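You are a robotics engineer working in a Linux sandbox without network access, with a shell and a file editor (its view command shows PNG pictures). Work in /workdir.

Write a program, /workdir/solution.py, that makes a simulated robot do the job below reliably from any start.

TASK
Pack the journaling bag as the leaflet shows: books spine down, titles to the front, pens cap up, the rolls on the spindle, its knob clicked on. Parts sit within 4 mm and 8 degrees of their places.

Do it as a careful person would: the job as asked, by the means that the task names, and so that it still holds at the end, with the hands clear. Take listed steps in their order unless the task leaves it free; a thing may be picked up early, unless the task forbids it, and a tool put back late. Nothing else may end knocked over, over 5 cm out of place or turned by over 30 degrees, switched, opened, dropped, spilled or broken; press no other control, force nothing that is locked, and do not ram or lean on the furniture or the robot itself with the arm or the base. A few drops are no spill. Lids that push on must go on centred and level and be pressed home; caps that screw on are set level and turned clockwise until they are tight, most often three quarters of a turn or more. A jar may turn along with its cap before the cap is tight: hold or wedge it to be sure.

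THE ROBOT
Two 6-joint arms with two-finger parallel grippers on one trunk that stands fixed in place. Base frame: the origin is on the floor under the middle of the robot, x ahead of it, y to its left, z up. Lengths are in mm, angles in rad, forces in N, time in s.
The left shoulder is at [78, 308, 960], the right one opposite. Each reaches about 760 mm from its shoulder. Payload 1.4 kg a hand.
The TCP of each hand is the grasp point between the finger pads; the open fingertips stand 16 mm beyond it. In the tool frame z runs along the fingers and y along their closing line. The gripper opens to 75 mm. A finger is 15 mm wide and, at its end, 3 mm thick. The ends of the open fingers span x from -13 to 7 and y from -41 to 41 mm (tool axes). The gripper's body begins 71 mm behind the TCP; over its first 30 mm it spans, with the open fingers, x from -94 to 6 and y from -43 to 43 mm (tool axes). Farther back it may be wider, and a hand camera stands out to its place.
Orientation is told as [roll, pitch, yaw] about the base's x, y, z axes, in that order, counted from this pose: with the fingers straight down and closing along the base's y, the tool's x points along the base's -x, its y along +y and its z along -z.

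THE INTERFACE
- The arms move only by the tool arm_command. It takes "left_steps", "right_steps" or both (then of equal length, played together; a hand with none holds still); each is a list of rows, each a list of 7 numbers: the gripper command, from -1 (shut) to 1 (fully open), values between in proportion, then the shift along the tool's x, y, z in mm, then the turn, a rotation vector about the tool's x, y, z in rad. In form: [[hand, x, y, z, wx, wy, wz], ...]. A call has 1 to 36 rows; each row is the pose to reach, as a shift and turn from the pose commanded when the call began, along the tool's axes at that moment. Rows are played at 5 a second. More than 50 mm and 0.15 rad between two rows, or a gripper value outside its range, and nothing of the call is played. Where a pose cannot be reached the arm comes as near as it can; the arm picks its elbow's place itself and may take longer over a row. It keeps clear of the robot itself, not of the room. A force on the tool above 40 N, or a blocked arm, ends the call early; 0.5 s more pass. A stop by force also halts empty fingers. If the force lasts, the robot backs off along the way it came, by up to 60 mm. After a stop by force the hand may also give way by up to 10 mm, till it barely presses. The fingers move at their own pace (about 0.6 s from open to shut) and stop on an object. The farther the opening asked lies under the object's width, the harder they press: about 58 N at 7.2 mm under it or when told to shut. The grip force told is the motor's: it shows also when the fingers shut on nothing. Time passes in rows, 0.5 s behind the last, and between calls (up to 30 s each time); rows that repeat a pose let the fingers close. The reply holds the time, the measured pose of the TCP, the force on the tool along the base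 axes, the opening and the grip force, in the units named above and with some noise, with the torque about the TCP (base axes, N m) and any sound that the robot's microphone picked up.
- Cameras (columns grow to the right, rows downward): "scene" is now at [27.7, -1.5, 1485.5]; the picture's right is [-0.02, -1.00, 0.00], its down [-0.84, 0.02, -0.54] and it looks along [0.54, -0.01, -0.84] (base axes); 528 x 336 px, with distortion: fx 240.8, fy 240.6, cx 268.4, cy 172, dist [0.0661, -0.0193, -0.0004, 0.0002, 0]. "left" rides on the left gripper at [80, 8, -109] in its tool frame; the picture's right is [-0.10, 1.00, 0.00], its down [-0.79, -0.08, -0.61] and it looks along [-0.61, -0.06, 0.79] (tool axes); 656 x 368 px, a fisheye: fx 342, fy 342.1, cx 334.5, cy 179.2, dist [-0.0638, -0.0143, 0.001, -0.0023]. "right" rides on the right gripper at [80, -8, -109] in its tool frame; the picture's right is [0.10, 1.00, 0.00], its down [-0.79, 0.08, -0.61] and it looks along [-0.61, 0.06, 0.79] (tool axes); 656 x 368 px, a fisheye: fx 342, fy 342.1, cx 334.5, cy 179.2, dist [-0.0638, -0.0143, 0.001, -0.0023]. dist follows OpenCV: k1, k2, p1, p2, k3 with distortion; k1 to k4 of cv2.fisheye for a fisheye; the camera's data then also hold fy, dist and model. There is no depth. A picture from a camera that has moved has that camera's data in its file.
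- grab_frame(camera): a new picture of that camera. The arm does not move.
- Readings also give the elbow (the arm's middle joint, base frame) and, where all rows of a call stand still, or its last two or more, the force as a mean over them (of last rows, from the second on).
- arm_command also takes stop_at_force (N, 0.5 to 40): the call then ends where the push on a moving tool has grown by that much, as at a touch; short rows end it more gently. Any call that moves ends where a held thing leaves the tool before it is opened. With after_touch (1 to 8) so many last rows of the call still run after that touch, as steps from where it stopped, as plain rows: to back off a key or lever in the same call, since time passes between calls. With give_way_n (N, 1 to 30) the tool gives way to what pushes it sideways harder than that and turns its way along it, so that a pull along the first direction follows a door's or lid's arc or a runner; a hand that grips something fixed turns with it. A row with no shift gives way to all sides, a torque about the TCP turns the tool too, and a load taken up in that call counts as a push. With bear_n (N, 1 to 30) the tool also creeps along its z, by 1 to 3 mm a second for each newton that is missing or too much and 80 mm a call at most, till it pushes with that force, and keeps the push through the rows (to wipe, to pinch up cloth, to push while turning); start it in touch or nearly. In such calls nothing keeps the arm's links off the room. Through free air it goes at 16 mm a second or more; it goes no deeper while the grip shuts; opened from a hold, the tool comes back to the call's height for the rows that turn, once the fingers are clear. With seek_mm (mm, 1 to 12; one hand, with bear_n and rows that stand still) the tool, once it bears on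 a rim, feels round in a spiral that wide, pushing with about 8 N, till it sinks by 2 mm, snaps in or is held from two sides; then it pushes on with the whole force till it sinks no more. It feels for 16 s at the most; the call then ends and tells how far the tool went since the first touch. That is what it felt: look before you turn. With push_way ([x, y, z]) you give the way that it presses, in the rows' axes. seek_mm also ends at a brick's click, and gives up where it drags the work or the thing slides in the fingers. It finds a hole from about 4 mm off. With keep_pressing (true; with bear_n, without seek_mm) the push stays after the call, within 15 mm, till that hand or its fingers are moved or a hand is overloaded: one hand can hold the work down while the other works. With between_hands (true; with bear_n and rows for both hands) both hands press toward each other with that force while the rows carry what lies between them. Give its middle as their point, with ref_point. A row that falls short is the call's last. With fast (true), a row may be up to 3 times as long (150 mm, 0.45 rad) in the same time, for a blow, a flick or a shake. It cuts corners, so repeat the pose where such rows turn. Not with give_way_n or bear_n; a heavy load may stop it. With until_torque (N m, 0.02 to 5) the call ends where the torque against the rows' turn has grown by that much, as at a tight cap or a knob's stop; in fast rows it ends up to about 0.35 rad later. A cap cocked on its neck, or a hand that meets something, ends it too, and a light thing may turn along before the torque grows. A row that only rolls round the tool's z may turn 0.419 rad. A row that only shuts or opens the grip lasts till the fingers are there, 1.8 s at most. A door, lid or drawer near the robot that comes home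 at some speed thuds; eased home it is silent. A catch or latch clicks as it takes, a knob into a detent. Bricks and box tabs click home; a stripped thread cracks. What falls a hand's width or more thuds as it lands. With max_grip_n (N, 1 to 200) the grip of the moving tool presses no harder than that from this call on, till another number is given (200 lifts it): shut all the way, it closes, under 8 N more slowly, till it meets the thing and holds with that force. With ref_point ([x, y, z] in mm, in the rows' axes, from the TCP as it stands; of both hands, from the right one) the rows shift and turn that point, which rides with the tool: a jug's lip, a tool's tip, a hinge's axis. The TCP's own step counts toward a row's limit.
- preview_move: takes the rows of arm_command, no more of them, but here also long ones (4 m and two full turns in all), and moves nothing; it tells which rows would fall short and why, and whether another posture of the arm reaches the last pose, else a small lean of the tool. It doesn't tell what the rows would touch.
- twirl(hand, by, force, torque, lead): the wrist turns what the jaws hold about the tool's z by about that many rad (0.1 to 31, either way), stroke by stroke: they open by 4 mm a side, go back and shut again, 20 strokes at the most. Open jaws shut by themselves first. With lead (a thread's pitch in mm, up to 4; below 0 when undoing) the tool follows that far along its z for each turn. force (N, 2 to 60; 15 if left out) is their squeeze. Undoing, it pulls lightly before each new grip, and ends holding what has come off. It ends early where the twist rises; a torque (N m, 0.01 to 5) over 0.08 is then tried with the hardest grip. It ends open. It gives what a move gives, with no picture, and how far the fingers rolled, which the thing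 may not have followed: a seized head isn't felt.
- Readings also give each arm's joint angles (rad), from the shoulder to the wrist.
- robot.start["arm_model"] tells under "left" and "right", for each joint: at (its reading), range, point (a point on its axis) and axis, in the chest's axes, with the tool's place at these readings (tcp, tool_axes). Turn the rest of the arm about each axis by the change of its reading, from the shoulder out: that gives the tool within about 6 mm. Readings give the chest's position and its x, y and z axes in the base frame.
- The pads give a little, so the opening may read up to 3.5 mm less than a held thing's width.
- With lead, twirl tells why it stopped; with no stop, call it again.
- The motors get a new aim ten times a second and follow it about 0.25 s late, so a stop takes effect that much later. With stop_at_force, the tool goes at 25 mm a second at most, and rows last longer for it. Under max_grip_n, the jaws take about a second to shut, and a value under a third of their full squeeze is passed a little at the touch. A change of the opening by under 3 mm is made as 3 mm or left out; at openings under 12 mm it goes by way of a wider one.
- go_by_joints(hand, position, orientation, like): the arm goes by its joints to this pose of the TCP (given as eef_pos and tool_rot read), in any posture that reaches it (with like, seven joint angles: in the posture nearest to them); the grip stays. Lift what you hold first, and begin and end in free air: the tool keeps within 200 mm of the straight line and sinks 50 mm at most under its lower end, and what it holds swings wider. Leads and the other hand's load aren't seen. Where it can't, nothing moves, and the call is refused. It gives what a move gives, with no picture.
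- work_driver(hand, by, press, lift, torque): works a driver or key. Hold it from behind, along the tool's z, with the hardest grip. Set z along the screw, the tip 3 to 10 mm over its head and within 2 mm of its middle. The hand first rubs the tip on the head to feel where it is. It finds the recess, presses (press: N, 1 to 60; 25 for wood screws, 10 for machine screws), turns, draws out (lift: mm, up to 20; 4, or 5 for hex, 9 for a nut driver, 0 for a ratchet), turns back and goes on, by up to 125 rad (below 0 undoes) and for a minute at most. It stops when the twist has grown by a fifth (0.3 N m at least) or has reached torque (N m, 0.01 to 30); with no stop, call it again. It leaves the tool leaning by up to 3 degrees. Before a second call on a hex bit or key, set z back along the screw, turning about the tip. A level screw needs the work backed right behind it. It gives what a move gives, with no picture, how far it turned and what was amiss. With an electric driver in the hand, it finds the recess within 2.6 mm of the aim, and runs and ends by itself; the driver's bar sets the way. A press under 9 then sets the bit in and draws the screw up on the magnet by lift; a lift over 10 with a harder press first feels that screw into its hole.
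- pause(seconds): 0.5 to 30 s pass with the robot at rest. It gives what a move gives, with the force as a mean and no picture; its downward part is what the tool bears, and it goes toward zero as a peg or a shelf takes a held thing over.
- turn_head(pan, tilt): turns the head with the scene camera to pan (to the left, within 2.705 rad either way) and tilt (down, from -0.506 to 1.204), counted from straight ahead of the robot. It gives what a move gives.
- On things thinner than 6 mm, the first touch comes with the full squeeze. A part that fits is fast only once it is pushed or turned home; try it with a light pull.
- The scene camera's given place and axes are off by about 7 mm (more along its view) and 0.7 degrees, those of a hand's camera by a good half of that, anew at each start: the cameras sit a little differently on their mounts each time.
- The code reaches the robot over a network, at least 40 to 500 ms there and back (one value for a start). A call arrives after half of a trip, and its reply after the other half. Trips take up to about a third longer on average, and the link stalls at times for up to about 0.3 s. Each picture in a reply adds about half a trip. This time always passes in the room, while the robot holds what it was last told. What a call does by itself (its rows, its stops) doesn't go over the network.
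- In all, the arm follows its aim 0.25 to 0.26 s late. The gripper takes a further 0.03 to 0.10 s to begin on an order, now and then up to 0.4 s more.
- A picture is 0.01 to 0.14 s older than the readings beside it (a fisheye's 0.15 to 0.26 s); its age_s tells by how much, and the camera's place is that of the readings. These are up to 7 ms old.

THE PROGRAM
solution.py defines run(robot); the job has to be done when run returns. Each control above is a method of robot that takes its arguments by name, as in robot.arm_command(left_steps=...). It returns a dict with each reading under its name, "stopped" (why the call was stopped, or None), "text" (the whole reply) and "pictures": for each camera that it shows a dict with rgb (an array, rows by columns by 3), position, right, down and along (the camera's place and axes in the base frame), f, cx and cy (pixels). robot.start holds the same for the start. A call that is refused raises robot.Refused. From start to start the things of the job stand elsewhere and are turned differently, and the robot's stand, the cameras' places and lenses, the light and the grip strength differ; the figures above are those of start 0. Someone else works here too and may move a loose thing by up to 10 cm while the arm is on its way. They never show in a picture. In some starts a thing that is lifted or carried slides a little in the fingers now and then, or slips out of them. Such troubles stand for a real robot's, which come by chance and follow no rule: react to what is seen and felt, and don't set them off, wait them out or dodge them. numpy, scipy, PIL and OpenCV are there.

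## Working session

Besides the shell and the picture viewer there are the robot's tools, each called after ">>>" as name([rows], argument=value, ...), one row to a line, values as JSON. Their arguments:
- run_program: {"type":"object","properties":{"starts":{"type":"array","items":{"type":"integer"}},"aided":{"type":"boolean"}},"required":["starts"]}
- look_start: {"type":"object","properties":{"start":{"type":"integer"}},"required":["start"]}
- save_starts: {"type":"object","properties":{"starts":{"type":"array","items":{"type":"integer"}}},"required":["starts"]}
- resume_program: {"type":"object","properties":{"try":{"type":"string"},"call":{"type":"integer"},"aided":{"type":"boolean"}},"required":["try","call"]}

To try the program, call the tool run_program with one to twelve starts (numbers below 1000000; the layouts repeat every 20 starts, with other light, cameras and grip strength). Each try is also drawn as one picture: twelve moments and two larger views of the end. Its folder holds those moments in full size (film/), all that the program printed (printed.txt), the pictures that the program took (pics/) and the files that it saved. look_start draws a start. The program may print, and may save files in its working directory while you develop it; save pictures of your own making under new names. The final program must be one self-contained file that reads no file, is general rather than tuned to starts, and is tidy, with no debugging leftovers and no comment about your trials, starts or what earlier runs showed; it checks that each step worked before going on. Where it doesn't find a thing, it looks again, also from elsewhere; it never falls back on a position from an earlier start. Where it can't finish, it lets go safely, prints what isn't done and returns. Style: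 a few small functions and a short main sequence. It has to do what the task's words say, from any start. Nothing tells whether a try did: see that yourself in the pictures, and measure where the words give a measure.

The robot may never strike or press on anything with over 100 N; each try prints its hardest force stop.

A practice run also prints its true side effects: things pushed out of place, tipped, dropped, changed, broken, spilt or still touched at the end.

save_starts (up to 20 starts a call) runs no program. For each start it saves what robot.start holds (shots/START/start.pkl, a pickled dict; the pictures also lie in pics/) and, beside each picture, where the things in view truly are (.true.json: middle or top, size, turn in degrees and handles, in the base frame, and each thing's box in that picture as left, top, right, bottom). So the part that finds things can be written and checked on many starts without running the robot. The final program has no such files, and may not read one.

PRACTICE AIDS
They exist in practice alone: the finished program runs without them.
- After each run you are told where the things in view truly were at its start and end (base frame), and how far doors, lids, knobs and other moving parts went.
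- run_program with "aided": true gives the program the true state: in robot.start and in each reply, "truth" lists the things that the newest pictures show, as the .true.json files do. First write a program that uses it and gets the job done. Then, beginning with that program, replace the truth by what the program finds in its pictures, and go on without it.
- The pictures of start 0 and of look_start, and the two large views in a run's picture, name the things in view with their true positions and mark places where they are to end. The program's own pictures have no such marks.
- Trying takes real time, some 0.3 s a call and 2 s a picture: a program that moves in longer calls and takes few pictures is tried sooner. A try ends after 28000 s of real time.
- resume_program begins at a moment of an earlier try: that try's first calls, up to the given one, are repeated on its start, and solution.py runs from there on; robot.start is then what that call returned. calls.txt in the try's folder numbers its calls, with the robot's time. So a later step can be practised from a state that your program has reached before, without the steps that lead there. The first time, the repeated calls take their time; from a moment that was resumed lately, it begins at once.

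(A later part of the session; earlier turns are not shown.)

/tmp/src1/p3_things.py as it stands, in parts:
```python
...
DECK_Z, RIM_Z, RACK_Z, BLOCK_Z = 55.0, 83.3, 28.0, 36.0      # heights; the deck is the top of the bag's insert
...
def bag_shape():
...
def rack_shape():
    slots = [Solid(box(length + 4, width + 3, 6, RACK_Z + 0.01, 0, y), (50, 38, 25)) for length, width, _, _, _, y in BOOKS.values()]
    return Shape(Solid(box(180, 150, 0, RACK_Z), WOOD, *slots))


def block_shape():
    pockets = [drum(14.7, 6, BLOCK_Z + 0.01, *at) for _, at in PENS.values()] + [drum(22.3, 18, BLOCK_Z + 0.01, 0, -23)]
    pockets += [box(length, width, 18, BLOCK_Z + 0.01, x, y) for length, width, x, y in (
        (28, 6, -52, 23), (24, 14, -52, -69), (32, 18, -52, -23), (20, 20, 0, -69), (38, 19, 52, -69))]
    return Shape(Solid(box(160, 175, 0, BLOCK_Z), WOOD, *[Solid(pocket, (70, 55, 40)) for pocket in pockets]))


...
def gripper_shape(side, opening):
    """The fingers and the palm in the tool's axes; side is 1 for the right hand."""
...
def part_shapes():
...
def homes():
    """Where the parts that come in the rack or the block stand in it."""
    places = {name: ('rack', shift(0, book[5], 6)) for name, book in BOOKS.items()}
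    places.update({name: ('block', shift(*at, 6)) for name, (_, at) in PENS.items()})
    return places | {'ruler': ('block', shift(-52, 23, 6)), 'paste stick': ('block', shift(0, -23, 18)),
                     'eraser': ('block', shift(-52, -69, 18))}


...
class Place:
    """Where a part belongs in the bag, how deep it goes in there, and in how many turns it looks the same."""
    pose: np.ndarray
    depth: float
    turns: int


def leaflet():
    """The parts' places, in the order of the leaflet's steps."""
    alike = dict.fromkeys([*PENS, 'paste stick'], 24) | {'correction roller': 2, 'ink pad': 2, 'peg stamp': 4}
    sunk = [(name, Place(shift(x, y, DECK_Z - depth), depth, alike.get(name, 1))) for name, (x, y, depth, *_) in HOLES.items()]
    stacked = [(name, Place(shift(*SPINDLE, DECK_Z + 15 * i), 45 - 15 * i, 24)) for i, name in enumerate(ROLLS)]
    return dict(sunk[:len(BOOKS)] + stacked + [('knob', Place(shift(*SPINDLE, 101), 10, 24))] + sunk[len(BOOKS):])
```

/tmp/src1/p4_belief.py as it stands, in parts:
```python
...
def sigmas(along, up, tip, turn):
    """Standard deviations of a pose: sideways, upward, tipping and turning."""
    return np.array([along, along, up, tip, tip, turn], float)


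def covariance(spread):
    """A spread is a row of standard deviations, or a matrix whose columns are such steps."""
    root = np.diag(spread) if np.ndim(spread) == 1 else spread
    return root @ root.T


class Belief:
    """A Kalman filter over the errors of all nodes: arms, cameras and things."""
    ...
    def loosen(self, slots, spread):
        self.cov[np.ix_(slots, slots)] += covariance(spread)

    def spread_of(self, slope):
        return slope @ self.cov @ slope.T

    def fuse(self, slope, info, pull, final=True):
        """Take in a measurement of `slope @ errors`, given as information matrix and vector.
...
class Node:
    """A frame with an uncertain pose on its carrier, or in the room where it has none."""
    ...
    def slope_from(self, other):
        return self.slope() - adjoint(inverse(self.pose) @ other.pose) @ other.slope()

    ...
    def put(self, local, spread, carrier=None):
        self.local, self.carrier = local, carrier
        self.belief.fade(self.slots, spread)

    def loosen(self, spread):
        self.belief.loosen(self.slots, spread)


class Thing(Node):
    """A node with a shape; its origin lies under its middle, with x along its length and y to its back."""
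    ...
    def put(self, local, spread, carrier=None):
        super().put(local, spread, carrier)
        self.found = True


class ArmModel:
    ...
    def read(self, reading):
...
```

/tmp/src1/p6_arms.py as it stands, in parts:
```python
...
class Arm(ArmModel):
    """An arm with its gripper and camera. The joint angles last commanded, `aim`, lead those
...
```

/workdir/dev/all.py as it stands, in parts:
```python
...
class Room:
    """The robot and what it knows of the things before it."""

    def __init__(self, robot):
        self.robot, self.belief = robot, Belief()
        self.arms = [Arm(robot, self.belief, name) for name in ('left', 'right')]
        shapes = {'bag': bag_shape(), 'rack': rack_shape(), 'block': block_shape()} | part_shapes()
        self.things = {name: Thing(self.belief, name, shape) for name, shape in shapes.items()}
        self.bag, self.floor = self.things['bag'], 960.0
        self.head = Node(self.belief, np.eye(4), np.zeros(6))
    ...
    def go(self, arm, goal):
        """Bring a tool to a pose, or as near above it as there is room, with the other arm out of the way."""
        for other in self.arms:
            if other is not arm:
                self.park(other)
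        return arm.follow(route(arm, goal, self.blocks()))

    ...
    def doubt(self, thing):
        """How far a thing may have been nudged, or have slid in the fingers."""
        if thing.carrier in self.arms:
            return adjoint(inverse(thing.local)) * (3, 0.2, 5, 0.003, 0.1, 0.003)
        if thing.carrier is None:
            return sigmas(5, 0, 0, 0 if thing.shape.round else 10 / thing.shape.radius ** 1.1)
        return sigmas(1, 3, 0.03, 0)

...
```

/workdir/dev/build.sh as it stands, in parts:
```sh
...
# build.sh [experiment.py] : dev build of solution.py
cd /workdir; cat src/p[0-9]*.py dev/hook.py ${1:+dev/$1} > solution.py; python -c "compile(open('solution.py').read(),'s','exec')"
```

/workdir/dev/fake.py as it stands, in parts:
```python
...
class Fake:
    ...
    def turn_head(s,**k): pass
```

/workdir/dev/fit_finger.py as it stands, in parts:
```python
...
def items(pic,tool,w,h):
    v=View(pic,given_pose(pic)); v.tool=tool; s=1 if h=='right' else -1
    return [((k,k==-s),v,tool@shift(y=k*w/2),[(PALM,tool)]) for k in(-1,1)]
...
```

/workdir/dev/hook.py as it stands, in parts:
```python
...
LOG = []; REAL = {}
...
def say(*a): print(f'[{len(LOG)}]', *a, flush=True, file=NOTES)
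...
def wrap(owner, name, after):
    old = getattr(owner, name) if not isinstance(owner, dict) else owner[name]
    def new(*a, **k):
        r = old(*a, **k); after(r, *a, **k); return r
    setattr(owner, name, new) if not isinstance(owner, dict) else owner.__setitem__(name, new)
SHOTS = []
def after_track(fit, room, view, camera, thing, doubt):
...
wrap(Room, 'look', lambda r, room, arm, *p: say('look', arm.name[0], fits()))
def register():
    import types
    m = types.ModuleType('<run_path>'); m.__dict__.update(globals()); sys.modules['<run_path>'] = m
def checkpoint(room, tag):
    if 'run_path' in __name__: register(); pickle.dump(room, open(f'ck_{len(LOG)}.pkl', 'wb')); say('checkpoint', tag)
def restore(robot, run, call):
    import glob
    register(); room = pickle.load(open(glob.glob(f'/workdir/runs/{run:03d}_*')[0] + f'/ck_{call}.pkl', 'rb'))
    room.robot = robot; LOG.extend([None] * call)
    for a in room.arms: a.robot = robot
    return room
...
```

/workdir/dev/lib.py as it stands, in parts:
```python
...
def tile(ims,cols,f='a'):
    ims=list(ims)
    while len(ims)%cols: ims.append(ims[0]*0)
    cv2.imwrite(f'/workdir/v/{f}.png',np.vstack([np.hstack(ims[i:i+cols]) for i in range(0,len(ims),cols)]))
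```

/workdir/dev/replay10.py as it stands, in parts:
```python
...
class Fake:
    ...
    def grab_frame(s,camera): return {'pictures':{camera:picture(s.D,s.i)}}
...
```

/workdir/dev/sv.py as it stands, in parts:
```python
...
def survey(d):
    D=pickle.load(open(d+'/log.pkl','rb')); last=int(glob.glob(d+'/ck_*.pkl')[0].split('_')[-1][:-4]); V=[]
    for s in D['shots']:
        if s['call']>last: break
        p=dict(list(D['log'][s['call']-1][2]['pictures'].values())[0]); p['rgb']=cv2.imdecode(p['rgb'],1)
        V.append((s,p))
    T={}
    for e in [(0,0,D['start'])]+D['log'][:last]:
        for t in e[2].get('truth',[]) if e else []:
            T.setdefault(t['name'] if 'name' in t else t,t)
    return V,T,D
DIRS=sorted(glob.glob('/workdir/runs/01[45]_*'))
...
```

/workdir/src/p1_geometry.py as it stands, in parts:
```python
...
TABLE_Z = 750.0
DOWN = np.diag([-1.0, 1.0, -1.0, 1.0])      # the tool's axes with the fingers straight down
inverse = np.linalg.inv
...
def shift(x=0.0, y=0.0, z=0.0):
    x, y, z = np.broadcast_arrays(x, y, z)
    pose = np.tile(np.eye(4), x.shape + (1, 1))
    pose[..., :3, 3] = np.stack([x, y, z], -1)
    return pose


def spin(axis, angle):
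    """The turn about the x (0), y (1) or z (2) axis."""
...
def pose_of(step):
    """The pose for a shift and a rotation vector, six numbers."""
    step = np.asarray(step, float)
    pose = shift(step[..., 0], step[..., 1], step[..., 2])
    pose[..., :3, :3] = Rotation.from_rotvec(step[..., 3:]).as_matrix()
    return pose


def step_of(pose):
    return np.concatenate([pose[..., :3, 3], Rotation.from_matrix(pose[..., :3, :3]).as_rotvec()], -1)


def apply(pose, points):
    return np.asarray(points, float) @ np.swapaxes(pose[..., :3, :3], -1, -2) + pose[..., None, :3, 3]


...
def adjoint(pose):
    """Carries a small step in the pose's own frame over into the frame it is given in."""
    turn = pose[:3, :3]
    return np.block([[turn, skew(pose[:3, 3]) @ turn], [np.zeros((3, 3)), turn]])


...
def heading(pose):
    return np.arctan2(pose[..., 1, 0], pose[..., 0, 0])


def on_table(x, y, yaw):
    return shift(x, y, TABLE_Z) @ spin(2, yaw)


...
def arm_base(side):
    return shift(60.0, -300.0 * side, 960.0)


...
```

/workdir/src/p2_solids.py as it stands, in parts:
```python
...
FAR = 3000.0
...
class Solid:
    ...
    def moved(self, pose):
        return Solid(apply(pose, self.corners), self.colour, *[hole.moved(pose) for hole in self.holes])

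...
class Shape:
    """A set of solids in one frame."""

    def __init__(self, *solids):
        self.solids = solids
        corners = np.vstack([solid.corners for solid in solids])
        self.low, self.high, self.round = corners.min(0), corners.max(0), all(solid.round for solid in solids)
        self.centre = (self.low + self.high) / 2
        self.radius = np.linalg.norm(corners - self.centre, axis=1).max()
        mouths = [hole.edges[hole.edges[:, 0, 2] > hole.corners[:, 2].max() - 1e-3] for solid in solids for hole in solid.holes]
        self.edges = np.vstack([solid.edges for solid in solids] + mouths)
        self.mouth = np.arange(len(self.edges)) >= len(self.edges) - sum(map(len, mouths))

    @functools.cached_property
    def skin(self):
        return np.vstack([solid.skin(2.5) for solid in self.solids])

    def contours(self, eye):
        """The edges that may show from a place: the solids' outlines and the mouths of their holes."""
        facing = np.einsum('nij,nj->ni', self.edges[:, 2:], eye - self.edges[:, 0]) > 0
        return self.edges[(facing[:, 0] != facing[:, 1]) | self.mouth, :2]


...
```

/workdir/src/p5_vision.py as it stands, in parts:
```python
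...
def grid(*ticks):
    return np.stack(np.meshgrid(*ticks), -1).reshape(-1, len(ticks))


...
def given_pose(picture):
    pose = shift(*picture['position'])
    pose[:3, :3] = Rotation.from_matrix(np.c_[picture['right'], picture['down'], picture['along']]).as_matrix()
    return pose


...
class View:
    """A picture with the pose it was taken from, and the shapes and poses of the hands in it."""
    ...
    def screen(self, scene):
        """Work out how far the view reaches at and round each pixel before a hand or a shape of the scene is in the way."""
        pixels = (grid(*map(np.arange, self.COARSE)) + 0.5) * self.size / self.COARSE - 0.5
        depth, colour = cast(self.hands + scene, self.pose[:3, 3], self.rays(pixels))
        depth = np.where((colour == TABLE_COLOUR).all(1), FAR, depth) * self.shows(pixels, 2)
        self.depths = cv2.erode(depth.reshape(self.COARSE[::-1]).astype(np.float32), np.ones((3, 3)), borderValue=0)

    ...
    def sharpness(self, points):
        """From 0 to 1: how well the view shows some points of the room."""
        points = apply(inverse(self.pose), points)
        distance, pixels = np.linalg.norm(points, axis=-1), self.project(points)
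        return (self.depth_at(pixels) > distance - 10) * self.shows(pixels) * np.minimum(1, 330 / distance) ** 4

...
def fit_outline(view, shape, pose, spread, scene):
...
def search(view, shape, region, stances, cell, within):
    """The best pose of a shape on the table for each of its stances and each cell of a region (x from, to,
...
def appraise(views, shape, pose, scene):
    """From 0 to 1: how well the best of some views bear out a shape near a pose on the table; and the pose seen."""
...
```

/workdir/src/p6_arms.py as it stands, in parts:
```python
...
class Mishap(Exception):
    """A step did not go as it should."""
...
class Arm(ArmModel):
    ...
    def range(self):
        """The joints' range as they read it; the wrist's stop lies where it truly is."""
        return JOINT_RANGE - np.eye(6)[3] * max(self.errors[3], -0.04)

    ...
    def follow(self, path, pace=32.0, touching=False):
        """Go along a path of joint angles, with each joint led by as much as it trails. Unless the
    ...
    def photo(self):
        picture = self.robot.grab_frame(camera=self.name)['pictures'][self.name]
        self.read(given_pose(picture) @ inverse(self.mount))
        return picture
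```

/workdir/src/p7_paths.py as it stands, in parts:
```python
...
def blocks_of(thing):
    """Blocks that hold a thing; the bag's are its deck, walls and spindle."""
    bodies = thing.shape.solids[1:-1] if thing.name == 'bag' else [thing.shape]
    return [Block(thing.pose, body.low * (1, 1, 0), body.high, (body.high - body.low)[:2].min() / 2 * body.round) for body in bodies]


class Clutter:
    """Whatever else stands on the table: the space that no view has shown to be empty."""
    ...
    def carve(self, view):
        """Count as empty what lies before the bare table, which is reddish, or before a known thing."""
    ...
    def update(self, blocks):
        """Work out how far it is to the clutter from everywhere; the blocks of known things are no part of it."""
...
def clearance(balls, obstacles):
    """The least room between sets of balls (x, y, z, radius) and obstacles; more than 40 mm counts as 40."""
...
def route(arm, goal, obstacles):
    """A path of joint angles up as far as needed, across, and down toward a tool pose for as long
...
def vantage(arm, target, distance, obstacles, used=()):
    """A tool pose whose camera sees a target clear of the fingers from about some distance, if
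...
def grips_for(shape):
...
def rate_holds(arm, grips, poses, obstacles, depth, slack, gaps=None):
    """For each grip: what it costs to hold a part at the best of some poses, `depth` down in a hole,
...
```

```bash
cd /workdir; export OMP_NUM_THREADS=1 OPENBLAS_NUM_THREADS=1; cat > src/p8_room.py <<'E'


# ---------------------------------------------------------------- finding and following the things

CARRIERS = ('bag', 'rack', 'block')
WORK_AREA = (180, 780, -650, 650)
SURE = 0.3          # an outline counts as found when this share of it shows


def leading(guesses, count, apart):
    """The best few of some scored poses, each some way apart from the better ones."""
    poses = []
    for _, pose in sorted(guesses, key=lambda guess: -guess[0]):
        if len(poses) < count and all(np.linalg.norm(pose[:2, 3] - other[:2, 3]) >= apart for other in poses):
            poses.append(pose)
    return poses


class Room:
    """The robot and what it knows of the things before it."""

    def __init__(self, robot):
        self.robot, self.belief, self.clutter = robot, Belief(), Clutter()
        self.arms = [Arm(robot, self.belief, name) for name in ('left', 'right')]
        self.head = Node(self.belief, np.eye(4), np.zeros(6))
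        shapes = {'bag': bag_shape(), 'rack': rack_shape(), 'block': block_shape()} | part_shapes()
        self.things = {name: Thing(self.belief, name, shape) for name, shape in shapes.items()}
        self.carriers = [self.things[name] for name in CARRIERS]
        for name, (carrier, local) in homes().items():
            self.stand(self.things[name], self.things[carrier], local, 0.3)

    def stand(self, part, carrier, local, doubt_in_height):
        part.put(local, sigmas(0.7, doubt_in_height, 0.025, 0 if part.shape.round else 0.01), carrier)

    def known(self, without=None):
        return [thing for thing in self.things.values() if thing is not without and thing.found
                and (thing.carrier not in self.carriers or thing.carrier.found)]

    def hands(self):
        return [(arm.shape, arm.pose) for arm in self.arms]

    def scene(self, without=None):
        return [(thing.shape, thing.pose) for thing in self.known(without)]

    def blocks(self, without=None):
        return [block for thing in self.known(without) if thing.carrier not in self.arms for block in blocks_of(thing)]

    def obstacles(self, without=None):
        return [TABLE, self.clutter, *TRUNK, *self.blocks(without)]

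    # Moving about

    def go(self, arm, goal):
        """Bring a tool to a pose, or as near above it as there is room, with the other arm out of the way."""
        for other in self.arms:
            if other is not arm:
                self.park(other)
        arm.parked = False
        arm.follow(route(arm, goal, self.obstacles()))

    def park(self, arm):
        if not arm.parked:
            arm.follow(route(arm, shift(190, -510 * arm.side, 1050) @ spin(2, -arm.side) @ DOWN, self.obstacles()))
            arm.parked = True

    # Following what has been found

    def fit(self, view, camera, thing, extra=np.zeros(6)):
        view.pose, view.hands = camera.pose, self.hands()
        spread = self.belief.spread_of(thing.slope_from(camera)) + covariance(extra)
        return fit_outline(view, thing.shape, thing.pose, spread, self.scene(thing))

    def doubt(self, thing):
        """How far a thing may have been nudged, or have slid in the fingers."""
        if thing.carrier in self.arms:
            return adjoint(inverse(thing.local)) * (3, 0.2, 6, 0.003, 0.1, 0.003)
        if thing.carrier is None:
            return sigmas(5, 0, 0, 0 if thing.shape.round else 10 / thing.shape.radius ** 1.1)
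        return sigmas(1, 4, 0.03, 0)

    def track(self, view, camera, thing):
        """Bring a thing's pose up to date from a view. Tells whether it shows there."""
        fit, held = self.fit(view, camera, thing), thing.carrier in self.arms
        if fit.length < 60:
            return False
        if held or fit.quality < 0.5:
            other = self.fit(view, camera, thing, self.doubt(thing))
            if other.quality > max(SURE, (1.08 if held else 1.25) * fit.quality) and other.length > 60:
                thing.loosen(self.doubt(thing))
                fit = other
        if fit.quality > SURE and np.abs(fit.step * (1, 1, 1, 100, 100, 100)).max() > 3:
            self.belief.fuse(thing.slope_from(camera), fit.info, fit.pull, final=False)
            fit = self.fit(view, camera, thing)
        if fit.quality > SURE:
            self.belief.fuse(thing.slope_from(camera), fit.info, fit.pull)
        return fit.quality > SURE

    def look(self, arm, *parts):
        """Take a picture with a hand's camera and follow in it the carriers, some parts and the loose
        things. The view that is given tells in `shown` which of them it bears out."""
        view = View(arm.photo(), arm.camera.pose, self.hands())
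        loose = [thing for thing in self.known() if thing.carrier is None]
        things = [thing for thing in dict.fromkeys([*self.carriers, *parts, *loose]) if thing.found]
        view.shown = [thing for thing in things if self.track(view, arm.camera, thing)]
        return view

    def look_at(self, target, distance, used=(), *parts):
        """Look at a point with the nearer of the hands that can."""
        for arm in sorted(self.arms, key=lambda arm: np.linalg.norm(arm_base(arm.side)[:3, 3] - target) + 150 * arm.parked):
            pose = vantage(arm, target, distance, self.obstacles(), used)
            if pose is not None:
                self.go(arm, pose)
                return self.chart(self.look(arm, *parts))
        raise Mishap('there is no way to look there')

    def chart(self, view):
        view.screen(self.scene())
        self.clutter.carve(view)
        self.clutter.update(self.blocks())
        return view

    # Finding things

    def find_carriers(self):
        """Find those of the bag, the rack and the block that are missing, as the head sees them with what they hold."""
        for pan, tilt in ((0, 1.0), (0.3, 0.9), (-0.3, 0.9), (0, 1.15)):
            missing = [carrier for carrier in self.carriers if not carrier.found]
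            if not missing:
                return
            for arm in self.arms:
                self.park(arm)
            self.robot.turn_head(pan=pan, tilt=tilt)
            picture = self.robot.grab_frame(camera='scene')['pictures']['scene']
            self.head.put(given_pose(picture), [5, 5, 7, 0.01, 0.01, 0.01])
            view = View(picture, self.head.pose, self.hands())
            for carrier in missing:
                self.find_carrier(view, carrier)
            self.chart(view)

    def find_carrier(self, view, carrier):
        parts = [part for part in self.things.values() if part.found and part.carrier is carrier]
        shape = Shape(*carrier.shape.solids, *[solid.moved(part.local) for part in parts for solid in part.shape.solids])
        view.screen(self.scene())
        guesses = search(view, shape, WORK_AREA, spin(2, np.radians(np.arange(0, 360, 12))), 300, FAR)
        spread = covariance(sigmas(12, 7, 0.012, 0.1))
        fit, pose = max([(fit_outline(view, shape, pose, spread, self.scene()), pose) for pose in leading(guesses, 12, 0)],
                        key=lambda entry: entry[0].quality)
        if fit.quality > SURE:
            pose = pose @ pose_of(fit.step)
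            carrier.put(on_table(*pose[:2, 3], heading(pose)), sigmas(15, 0.3, 0.002, 0.05))
            self.track(view, self.head, carrier)

    def calibrate(self, arm):
        """Learn the errors of an arm and its camera from views of its fingers and of the carriers."""
        views = []
        for name in ('bag', 'bag', 'rack' if arm.side < 0 else 'block', 'bag'):
            self.go(arm, vantage(arm, self.things[name].pose[:3, 3] + (0, 0, 50), 320, self.obstacles(), views))
            if not views:
                slope = -adjoint(arm.camera.local) @ arm.camera.slope_from(arm)
                fit = fit_outline(View(arm.photo(), arm.camera.pose, []), arm.shape, arm.pose, self.belief.spread_of(slope), [])
                if fit.quality > SURE:
                    self.belief.fuse(slope, fit.info, fit.pull)
            views.append(self.chart(self.look(arm)))
        return views

    def sweep(self, spots, views, most):
        """Look over some spots of the table, each time where they have been seen least well. Adds to the views."""
        spots = spots[clearance(np.pad(spots, ((0, 0), (0, 1)))[:, None], self.blocks()) > 8]
        nearness = np.exp(-np.square(spots[:, None] - spots).sum(-1) / 70 ** 2)
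        need = 1 - sum((view.sharpness(spots) for view in views[1:]), np.zeros(len(spots)))
        for _ in range(most):
            urge = nearness @ np.maximum(need, 0) / nearness.sum(1).max()
            if urge.max() < 0.12:
                break
            views.append(self.look_at(spots[urge.argmax()], 320, views[-3:]))
            need -= views[-1].sharpness(spots) + 0.5 * nearness[urge.argmax()]

    def surroundings(self, centres, reach):
        spots = grid(np.arange(*WORK_AREA[:2], 25.0), np.arange(*WORK_AREA[2:], 25.0), [TABLE_Z + 15])
        offsets = (spots[:, None, :2] - np.array(centres)[:, :2]) / reach
        return spots[(np.linalg.norm(offsets, axis=-1) < 1).any(1)]

    def survey(self):
        """Find the carriers, get to know both arms, and find the parts that stand loose on the table."""
        self.find_carriers()
        if not all(carrier.found for carrier in self.carriers):
            raise Mishap('the bag, the rack or the block is not to be seen')
        spots, views = self.surroundings([carrier.pose[:3, 3] for carrier in self.carriers], (190, 290)), []
        for arm in self.arms:
            own = self.calibrate(arm)
            self.sweep(spots[(spots[:, 1] - self.carriers[0].pose[1, 3]) * arm.side < 0], own, 7)
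            views += own[1:]
        self.find_parts([thing for thing in self.things.values() if not thing.found], views)

    def find_parts(self, parts, views):
        """Find parts that stand on the table in some views; where these leave doubt, by a closer look."""
        guesses = {part: [] for part in parts}
        for view, part in itertools.product(views, parts):
            stances = spin(2, np.arange(0, 2 * np.pi / leaflet()[part.name].turns - 0.01, np.pi / 4))
            guesses[part] += search(view, part.shape, WORK_AREA, stances, 100, 520)
        for part in sorted(parts, key=lambda part: -part.shape.radius):
            free = [pose for pose in leading(guesses[part], 14, 20) if clearance(np.c_[apply(pose, [part.shape.centre]), 0], self.blocks()) > 2]
            ranked = sorted([appraise(views, part.shape, pose, self.scene()) for pose in free], key=lambda entry: -entry[0])
            for score, pose in ranked[:3]:
                if 0.2 < score < 0.45:
                    view = self.look_at(apply(pose, [part.shape.centre])[0], 240)
                    score, pose = appraise([view], part.shape, pose, self.scene())
                if score > 0.36:
                    part.put(on_table(*pose[:2, 3], heading(pose)), sigmas(4, 0.3, 0.002, 0 if part.shape.round else 0.08))
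                    self.clutter.update(self.blocks())
                    break
E
cat > src/p9_job.py <<'E'


# ---------------------------------------------------------------- planning a part's way

@dataclass
class Plan:
    """Which arm takes a part, with the tool's pose in the part's axes and the width gripped, and where to."""
    cost: float
    arm: Arm
    grip: np.ndarray
    width: float
    place: Place


def turned(pose, turns):
    return pose @ spin(2, np.arange(turns) * 2 * np.pi / turns)


def depth_of(part):
    """How deep a part stands in its hole."""
    if part.carrier is None:
        return 0
    return max({'bag': DECK_Z, 'rack': RACK_Z, 'block': BLOCK_Z}[part.carrier.name] - part.local[2, 3], 0)


def rate_picks(room, arm, part, pose, depth):
    return rate_holds(arm, grips_for(part.shape), turned(pose, leaflet()[part.name].turns), room.obstacles(part), depth, 12)


def rate_puts(room, arm, part, place, grips):
    gaps = [gap for gap in (0, 5, 10, 16, 22) if gap <= place.depth / 2]
    poses = turned(room.things[place.carrier].pose @ place.pose, place.turns)
    return rate_holds(arm, grips, poses, room.obstacles(part), place.depth, 5, gaps)


def stations(room, part):
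    """Free places on top of the rack where a small part can be set down on its way."""
    spots = [shift(x, y, RACK_Z) for x in (-60, 0, 60) for y in (-38.5, 0, 37.5)] if part.name not in homes() else []
    balls = lambda spot: np.c_[apply(room.things['rack'].pose @ spot, [(0, 0, 30)]), 28]
    turns = leaflet()[part.name].turns
    return [Place('rack', spot @ spin(2, np.pi / 2), 0, turns) for spot in spots if clearance(balls(spot), room.blocks(part)) > 0]


def plan_move(room, part, place):
    """The next move of a part: straight to its place, or to a station if that makes the way much easier."""
    grips = grips_for(part.shape)
    picks = {arm: rate_picks(room, arm, part, part.pose, depth_of(part)) for arm in room.arms}
    puts = {arm: rate_puts(room, arm, part, place, grips)[0] for arm in room.arms}

    def plan_for(arm, target, costs):
        costs = costs + grips.costs + picks[arm][0]
        best = costs.argmin()
        return Plan(costs[best], arm, inverse(part.pose) @ picks[arm][1][best] @ grips.poses[best], grips.widths[best], target)

    plans = [plan_for(arm, place, puts[arm]) for arm in room.arms]
    for station in stations(room, part) if min(plan.cost for plan in plans) > 7 else ():
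        pose = room.things[station.carrier].pose @ station.pose
        onward = min((grips.costs + rate_picks(room, arm, part, pose, 0)[0] + puts[arm]).min() for arm in room.arms if puts[arm].min() < 30)
        plans += [plan_for(arm, station, rate_puts(room, arm, part, station, grips)[0] + onward + 3)
                  for arm in room.arms if picks[arm][0].min() < 30]
    return min(plans, key=lambda plan: plan.cost)
E
python - <<'E'
s=open('src/p3_things.py').read()
s=s.replace('''    """Where a part belongs in the bag, how deep it goes in there, and in how many turns it looks the same."""
''','''    """Where a part goes in a carrier, how deep it goes in there, and in how many turns it looks the same."""
    carrier: str
''').replace("Place(shift(","Place('bag', shift(").replace("def leaflet():","@functools.cache\ndef leaflet():")
open('src/p3_things.py','w').write(s)
E
cat > dev/e4.py <<'E'

def experiment(robot):
    room = Room(robot); t0 = time.process_time()
    room.survey(); checkpoint(room, 'survey')
    for t in room.things.values():
        if t.carrier is None: say(t.name, t.found, t.pose[:2, 3], np.degrees(heading(t.pose)).round())
    print('missing', [t.name for t in room.things.values() if not t.found])
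    for arm in room.arms: room.park(arm)
E
python - <<'E'
s=open('dev/hook.py').read()
a=s.index("SHOTS = []"); b=s.index("def register")
s=s[:a]+'''SHOTS = []; LASTFIT = []
wrap(Room, 'fit', lambda fit, *a: LASTFIT.append(fit))
def after_track(ok, room, view, camera, thing):
    if not SHOTS or SHOTS[-1]['call'] != len(LOG): SHOTS.append(dict(call=len(LOG), fits={}))
    s = SHOTS[-1]; fit = LASTFIT[0] if len(LASTFIT) == 1 or LASTFIT[-1].quality < LASTFIT[0].quality else LASTFIT[-1]
    s['fits'][thing.name] = (fit.quality, fit.length, max([f.step for f in LASTFIT if f.quality > 0.9 * fit.quality] or [fit.step], key=np.linalg.norm), LASTFIT[0].quality); LASTFIT.clear()
    s['camera'] = camera.pose; s['poses'] = {t.name: t.pose for t in room.known()}; s['arms'] = [(a.side, a.opening, a.pose) for a in room.arms]
wrap(Room, 'track', after_track)
def fits(): return ' '.join(f"{n[:6]}:{f'{q0:.2f}>' if q > q0 * 1.07 else ''}{q:.2f}/{l:.0f}/{np.linalg.norm(st[:3]):.1f}" for n, (q, l, st, q0) in SHOTS[-1]['fits'].items() if l > 60)
wrap(Room, 'look', lambda r, room, arm, *p: say('look', arm.name[0], fits()))
wrap(globals(), 'appraise', lambda r, views, shape, pose, scene: r[0] > 0.25 and say('  appraise', len(views), f'{shape.radius:.0f} {r[0]:.2f}', r[1][:2, 3]))
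'''+s[b:]
s=s.replace("def restore(robot, run, call):","def restore(robot, folder, call):").replace("glob.glob(f'/workdir/runs/{run:03d}_*')[0] + f'/ck_{call}.pkl'","f'/workdir/runs/{folder}/ck_{call}.pkl'")
open('dev/hook.py','w').write(s)
E
cat > dev/t10.py <<'E'
# offline: survey logic on logged views
from sv import *
from fake import Fake
import types
d=DIRS[int(sys.argv[1])]; V,T,D=survey(d); room=Room(Fake(int(d[-2:])%20)); t0=time.time()
mk=lambda s,p:View(p,s['camera'],[(gripper_shape(a,round(w,1)),q) for a,w,q in s['arms']])
for a,(sd,w,q) in zip(room.arms,V[0][0]['arms']): a.pose=q
head=mk(*V[0]); room.head.put(given_pose(V[0][1]),[5,5,7,.01,.01,.01])
for c in room.carriers: room.find_carrier(head,c); print(c.found,step_of(inverse(V[-1][0]['poses'][c.name])@c.pose))
room.chart(head); print(time.time()-t0); H0=(room.clutter.distances<0).sum(-1)
for c in room.carriers: c.put(V[-1][0]['poses'][c.name],np.zeros(6))
views=[room.chart(mk(*e)) for e in V[1:]]; print(time.time()-t0)
def no(*a): print('close look',a[0]); return views[5]
room.look_at=no
room.find_parts([t for t in room.things.values() if not t.found],views); print(time.time()-t0)
for t in room.things.values():
    if t.carrier is None: print(t.name,t.found,t.pose[:2,3])
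t0=time.time(); p=vantage(room.arms[0],room.carriers[0].pose[:3,3],320,room.obstacles()); print(p,time.time()-t0)
tile([cv2.resize(cv2.applyColorMap(np.uint8(h[::-1,::-1]*9),cv2.COLORMAP_JET),None,fx=4,fy=4,interpolation=0) for h in (H0,(room.clutter.distances<0).sum(-1))],2,'h'+sys.argv[1])
E
cd dev; (python t10.py 3 > /tmp/o1 2>&1 & python t10.py 9 > /tmp/o2 2>&1; wait); cat /tmp/o1 /tmp/o2; python -c "
import cv2,numpy as np
cv2.imwrite('/workdir/v/a.png',np.vstack([cv2.imread(f'/workdir/v/h{i}.png') for i in (3,9)]))"
```

```text
True [  5.27 -20.34  -0.02   0.    -0.    -0.01]
False [ 333.61 -377.89 -749.17   -0.     -0.      1.72]
True [  4.17 -21.77  -0.13  -0.     0.    -0.01]
7.38398289680481
9.301175832748413
close look [291.54 325.97 757.4 ]
close look [427.   481.35 757.82]
close look [293.62 419.8  757.33]
close look [334.43 503.62 761.5 ]
close look [ 673.83 -323.5   761.73]
close look [ 680.17 -323.84  760.63]
46.948150634765625
bag True [384.39  10.82]
rack True [422.88 272.2 ]
block True [ 386.38 -227.7 ]
teal roll False [0. 0.]
cream roll True [294.72 417.7 ]
black roll True [426.76 480.81]
knob False [0. 0.]
correction roller True [221.61 -89.51]
peg stamp True [490.13 -32.63]
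ink pad True [ 407.04 -352.71]
[[  0.34   0.89   0.29 325.11]
 [  0.9   -0.4    0.17  -6.35]
 [  0.27   0.21  -0.94 937.63]
 [  0.     0.     0.     1.  ]] 0.04240250587463379
True [-2.17 -9.49 -0.1   0.   -0.   -0.01]
True [  0.66 -16.42   0.11  -0.     0.    -0.03]
True [-2.   -8.57 -0.07  0.   -0.   -0.  ]
7.71770715713501
9.567343950271606
close look [ 533.83 -111.49  780.64]
close look [456.58 545.63 758.19]
close look [390.66 531.74 761.05]
close look [ 685.64 -249.18  760.6 ]
close look [ 516.94 -241.15  760.01]
48.3875572681427
bag True [411.14  56.48]
rack True [389.42 305.5 ]
block True [ 391.46 -180.3 ]
teal roll True [525.46 508.1 ]
cream roll True [379.02 441.98]
black roll False [0. 0.]
knob False [0. 0.]
correction roller True [552.17  47.61]
peg stamp True [ 528.53 -115.57]
ink pad True [561.3  -68.28]
[[  0.23   0.93   0.29 350.82]
 [  0.91  -0.31   0.28  16.88]
 [  0.35   0.2   -0.92 934.03]
 [  0.     0.     0.     1.  ]] 0.04203224182128906
```

View /workdir/v/a.png

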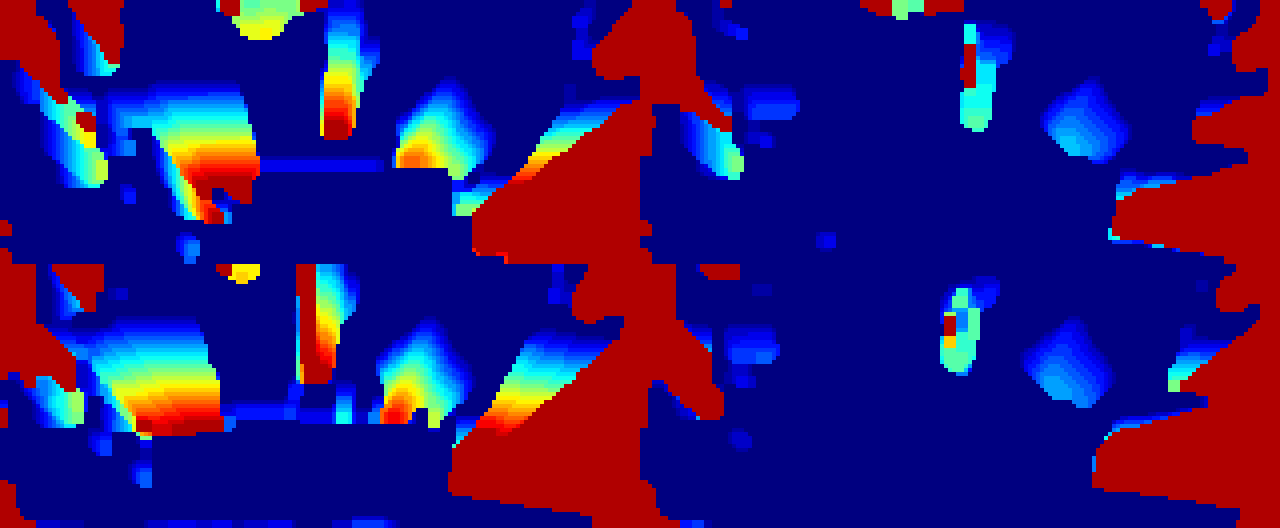

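```bash
cd /workdir; ls; wc -l src/*.py
```

```text
dev
pics
runs
shots
solution.py
src
start0
v
  118 src/p1_geometry.py
  129 src/p2_solids.py
  121 src/p3_things.py
  151 src/p4_belief.py
  271 src/p5_vision.py
  109 src/p6_arms.py
  232 src/p7_paths.py
  211 src/p8_room.py
   61 src/p9_job.py
 1403 total
```

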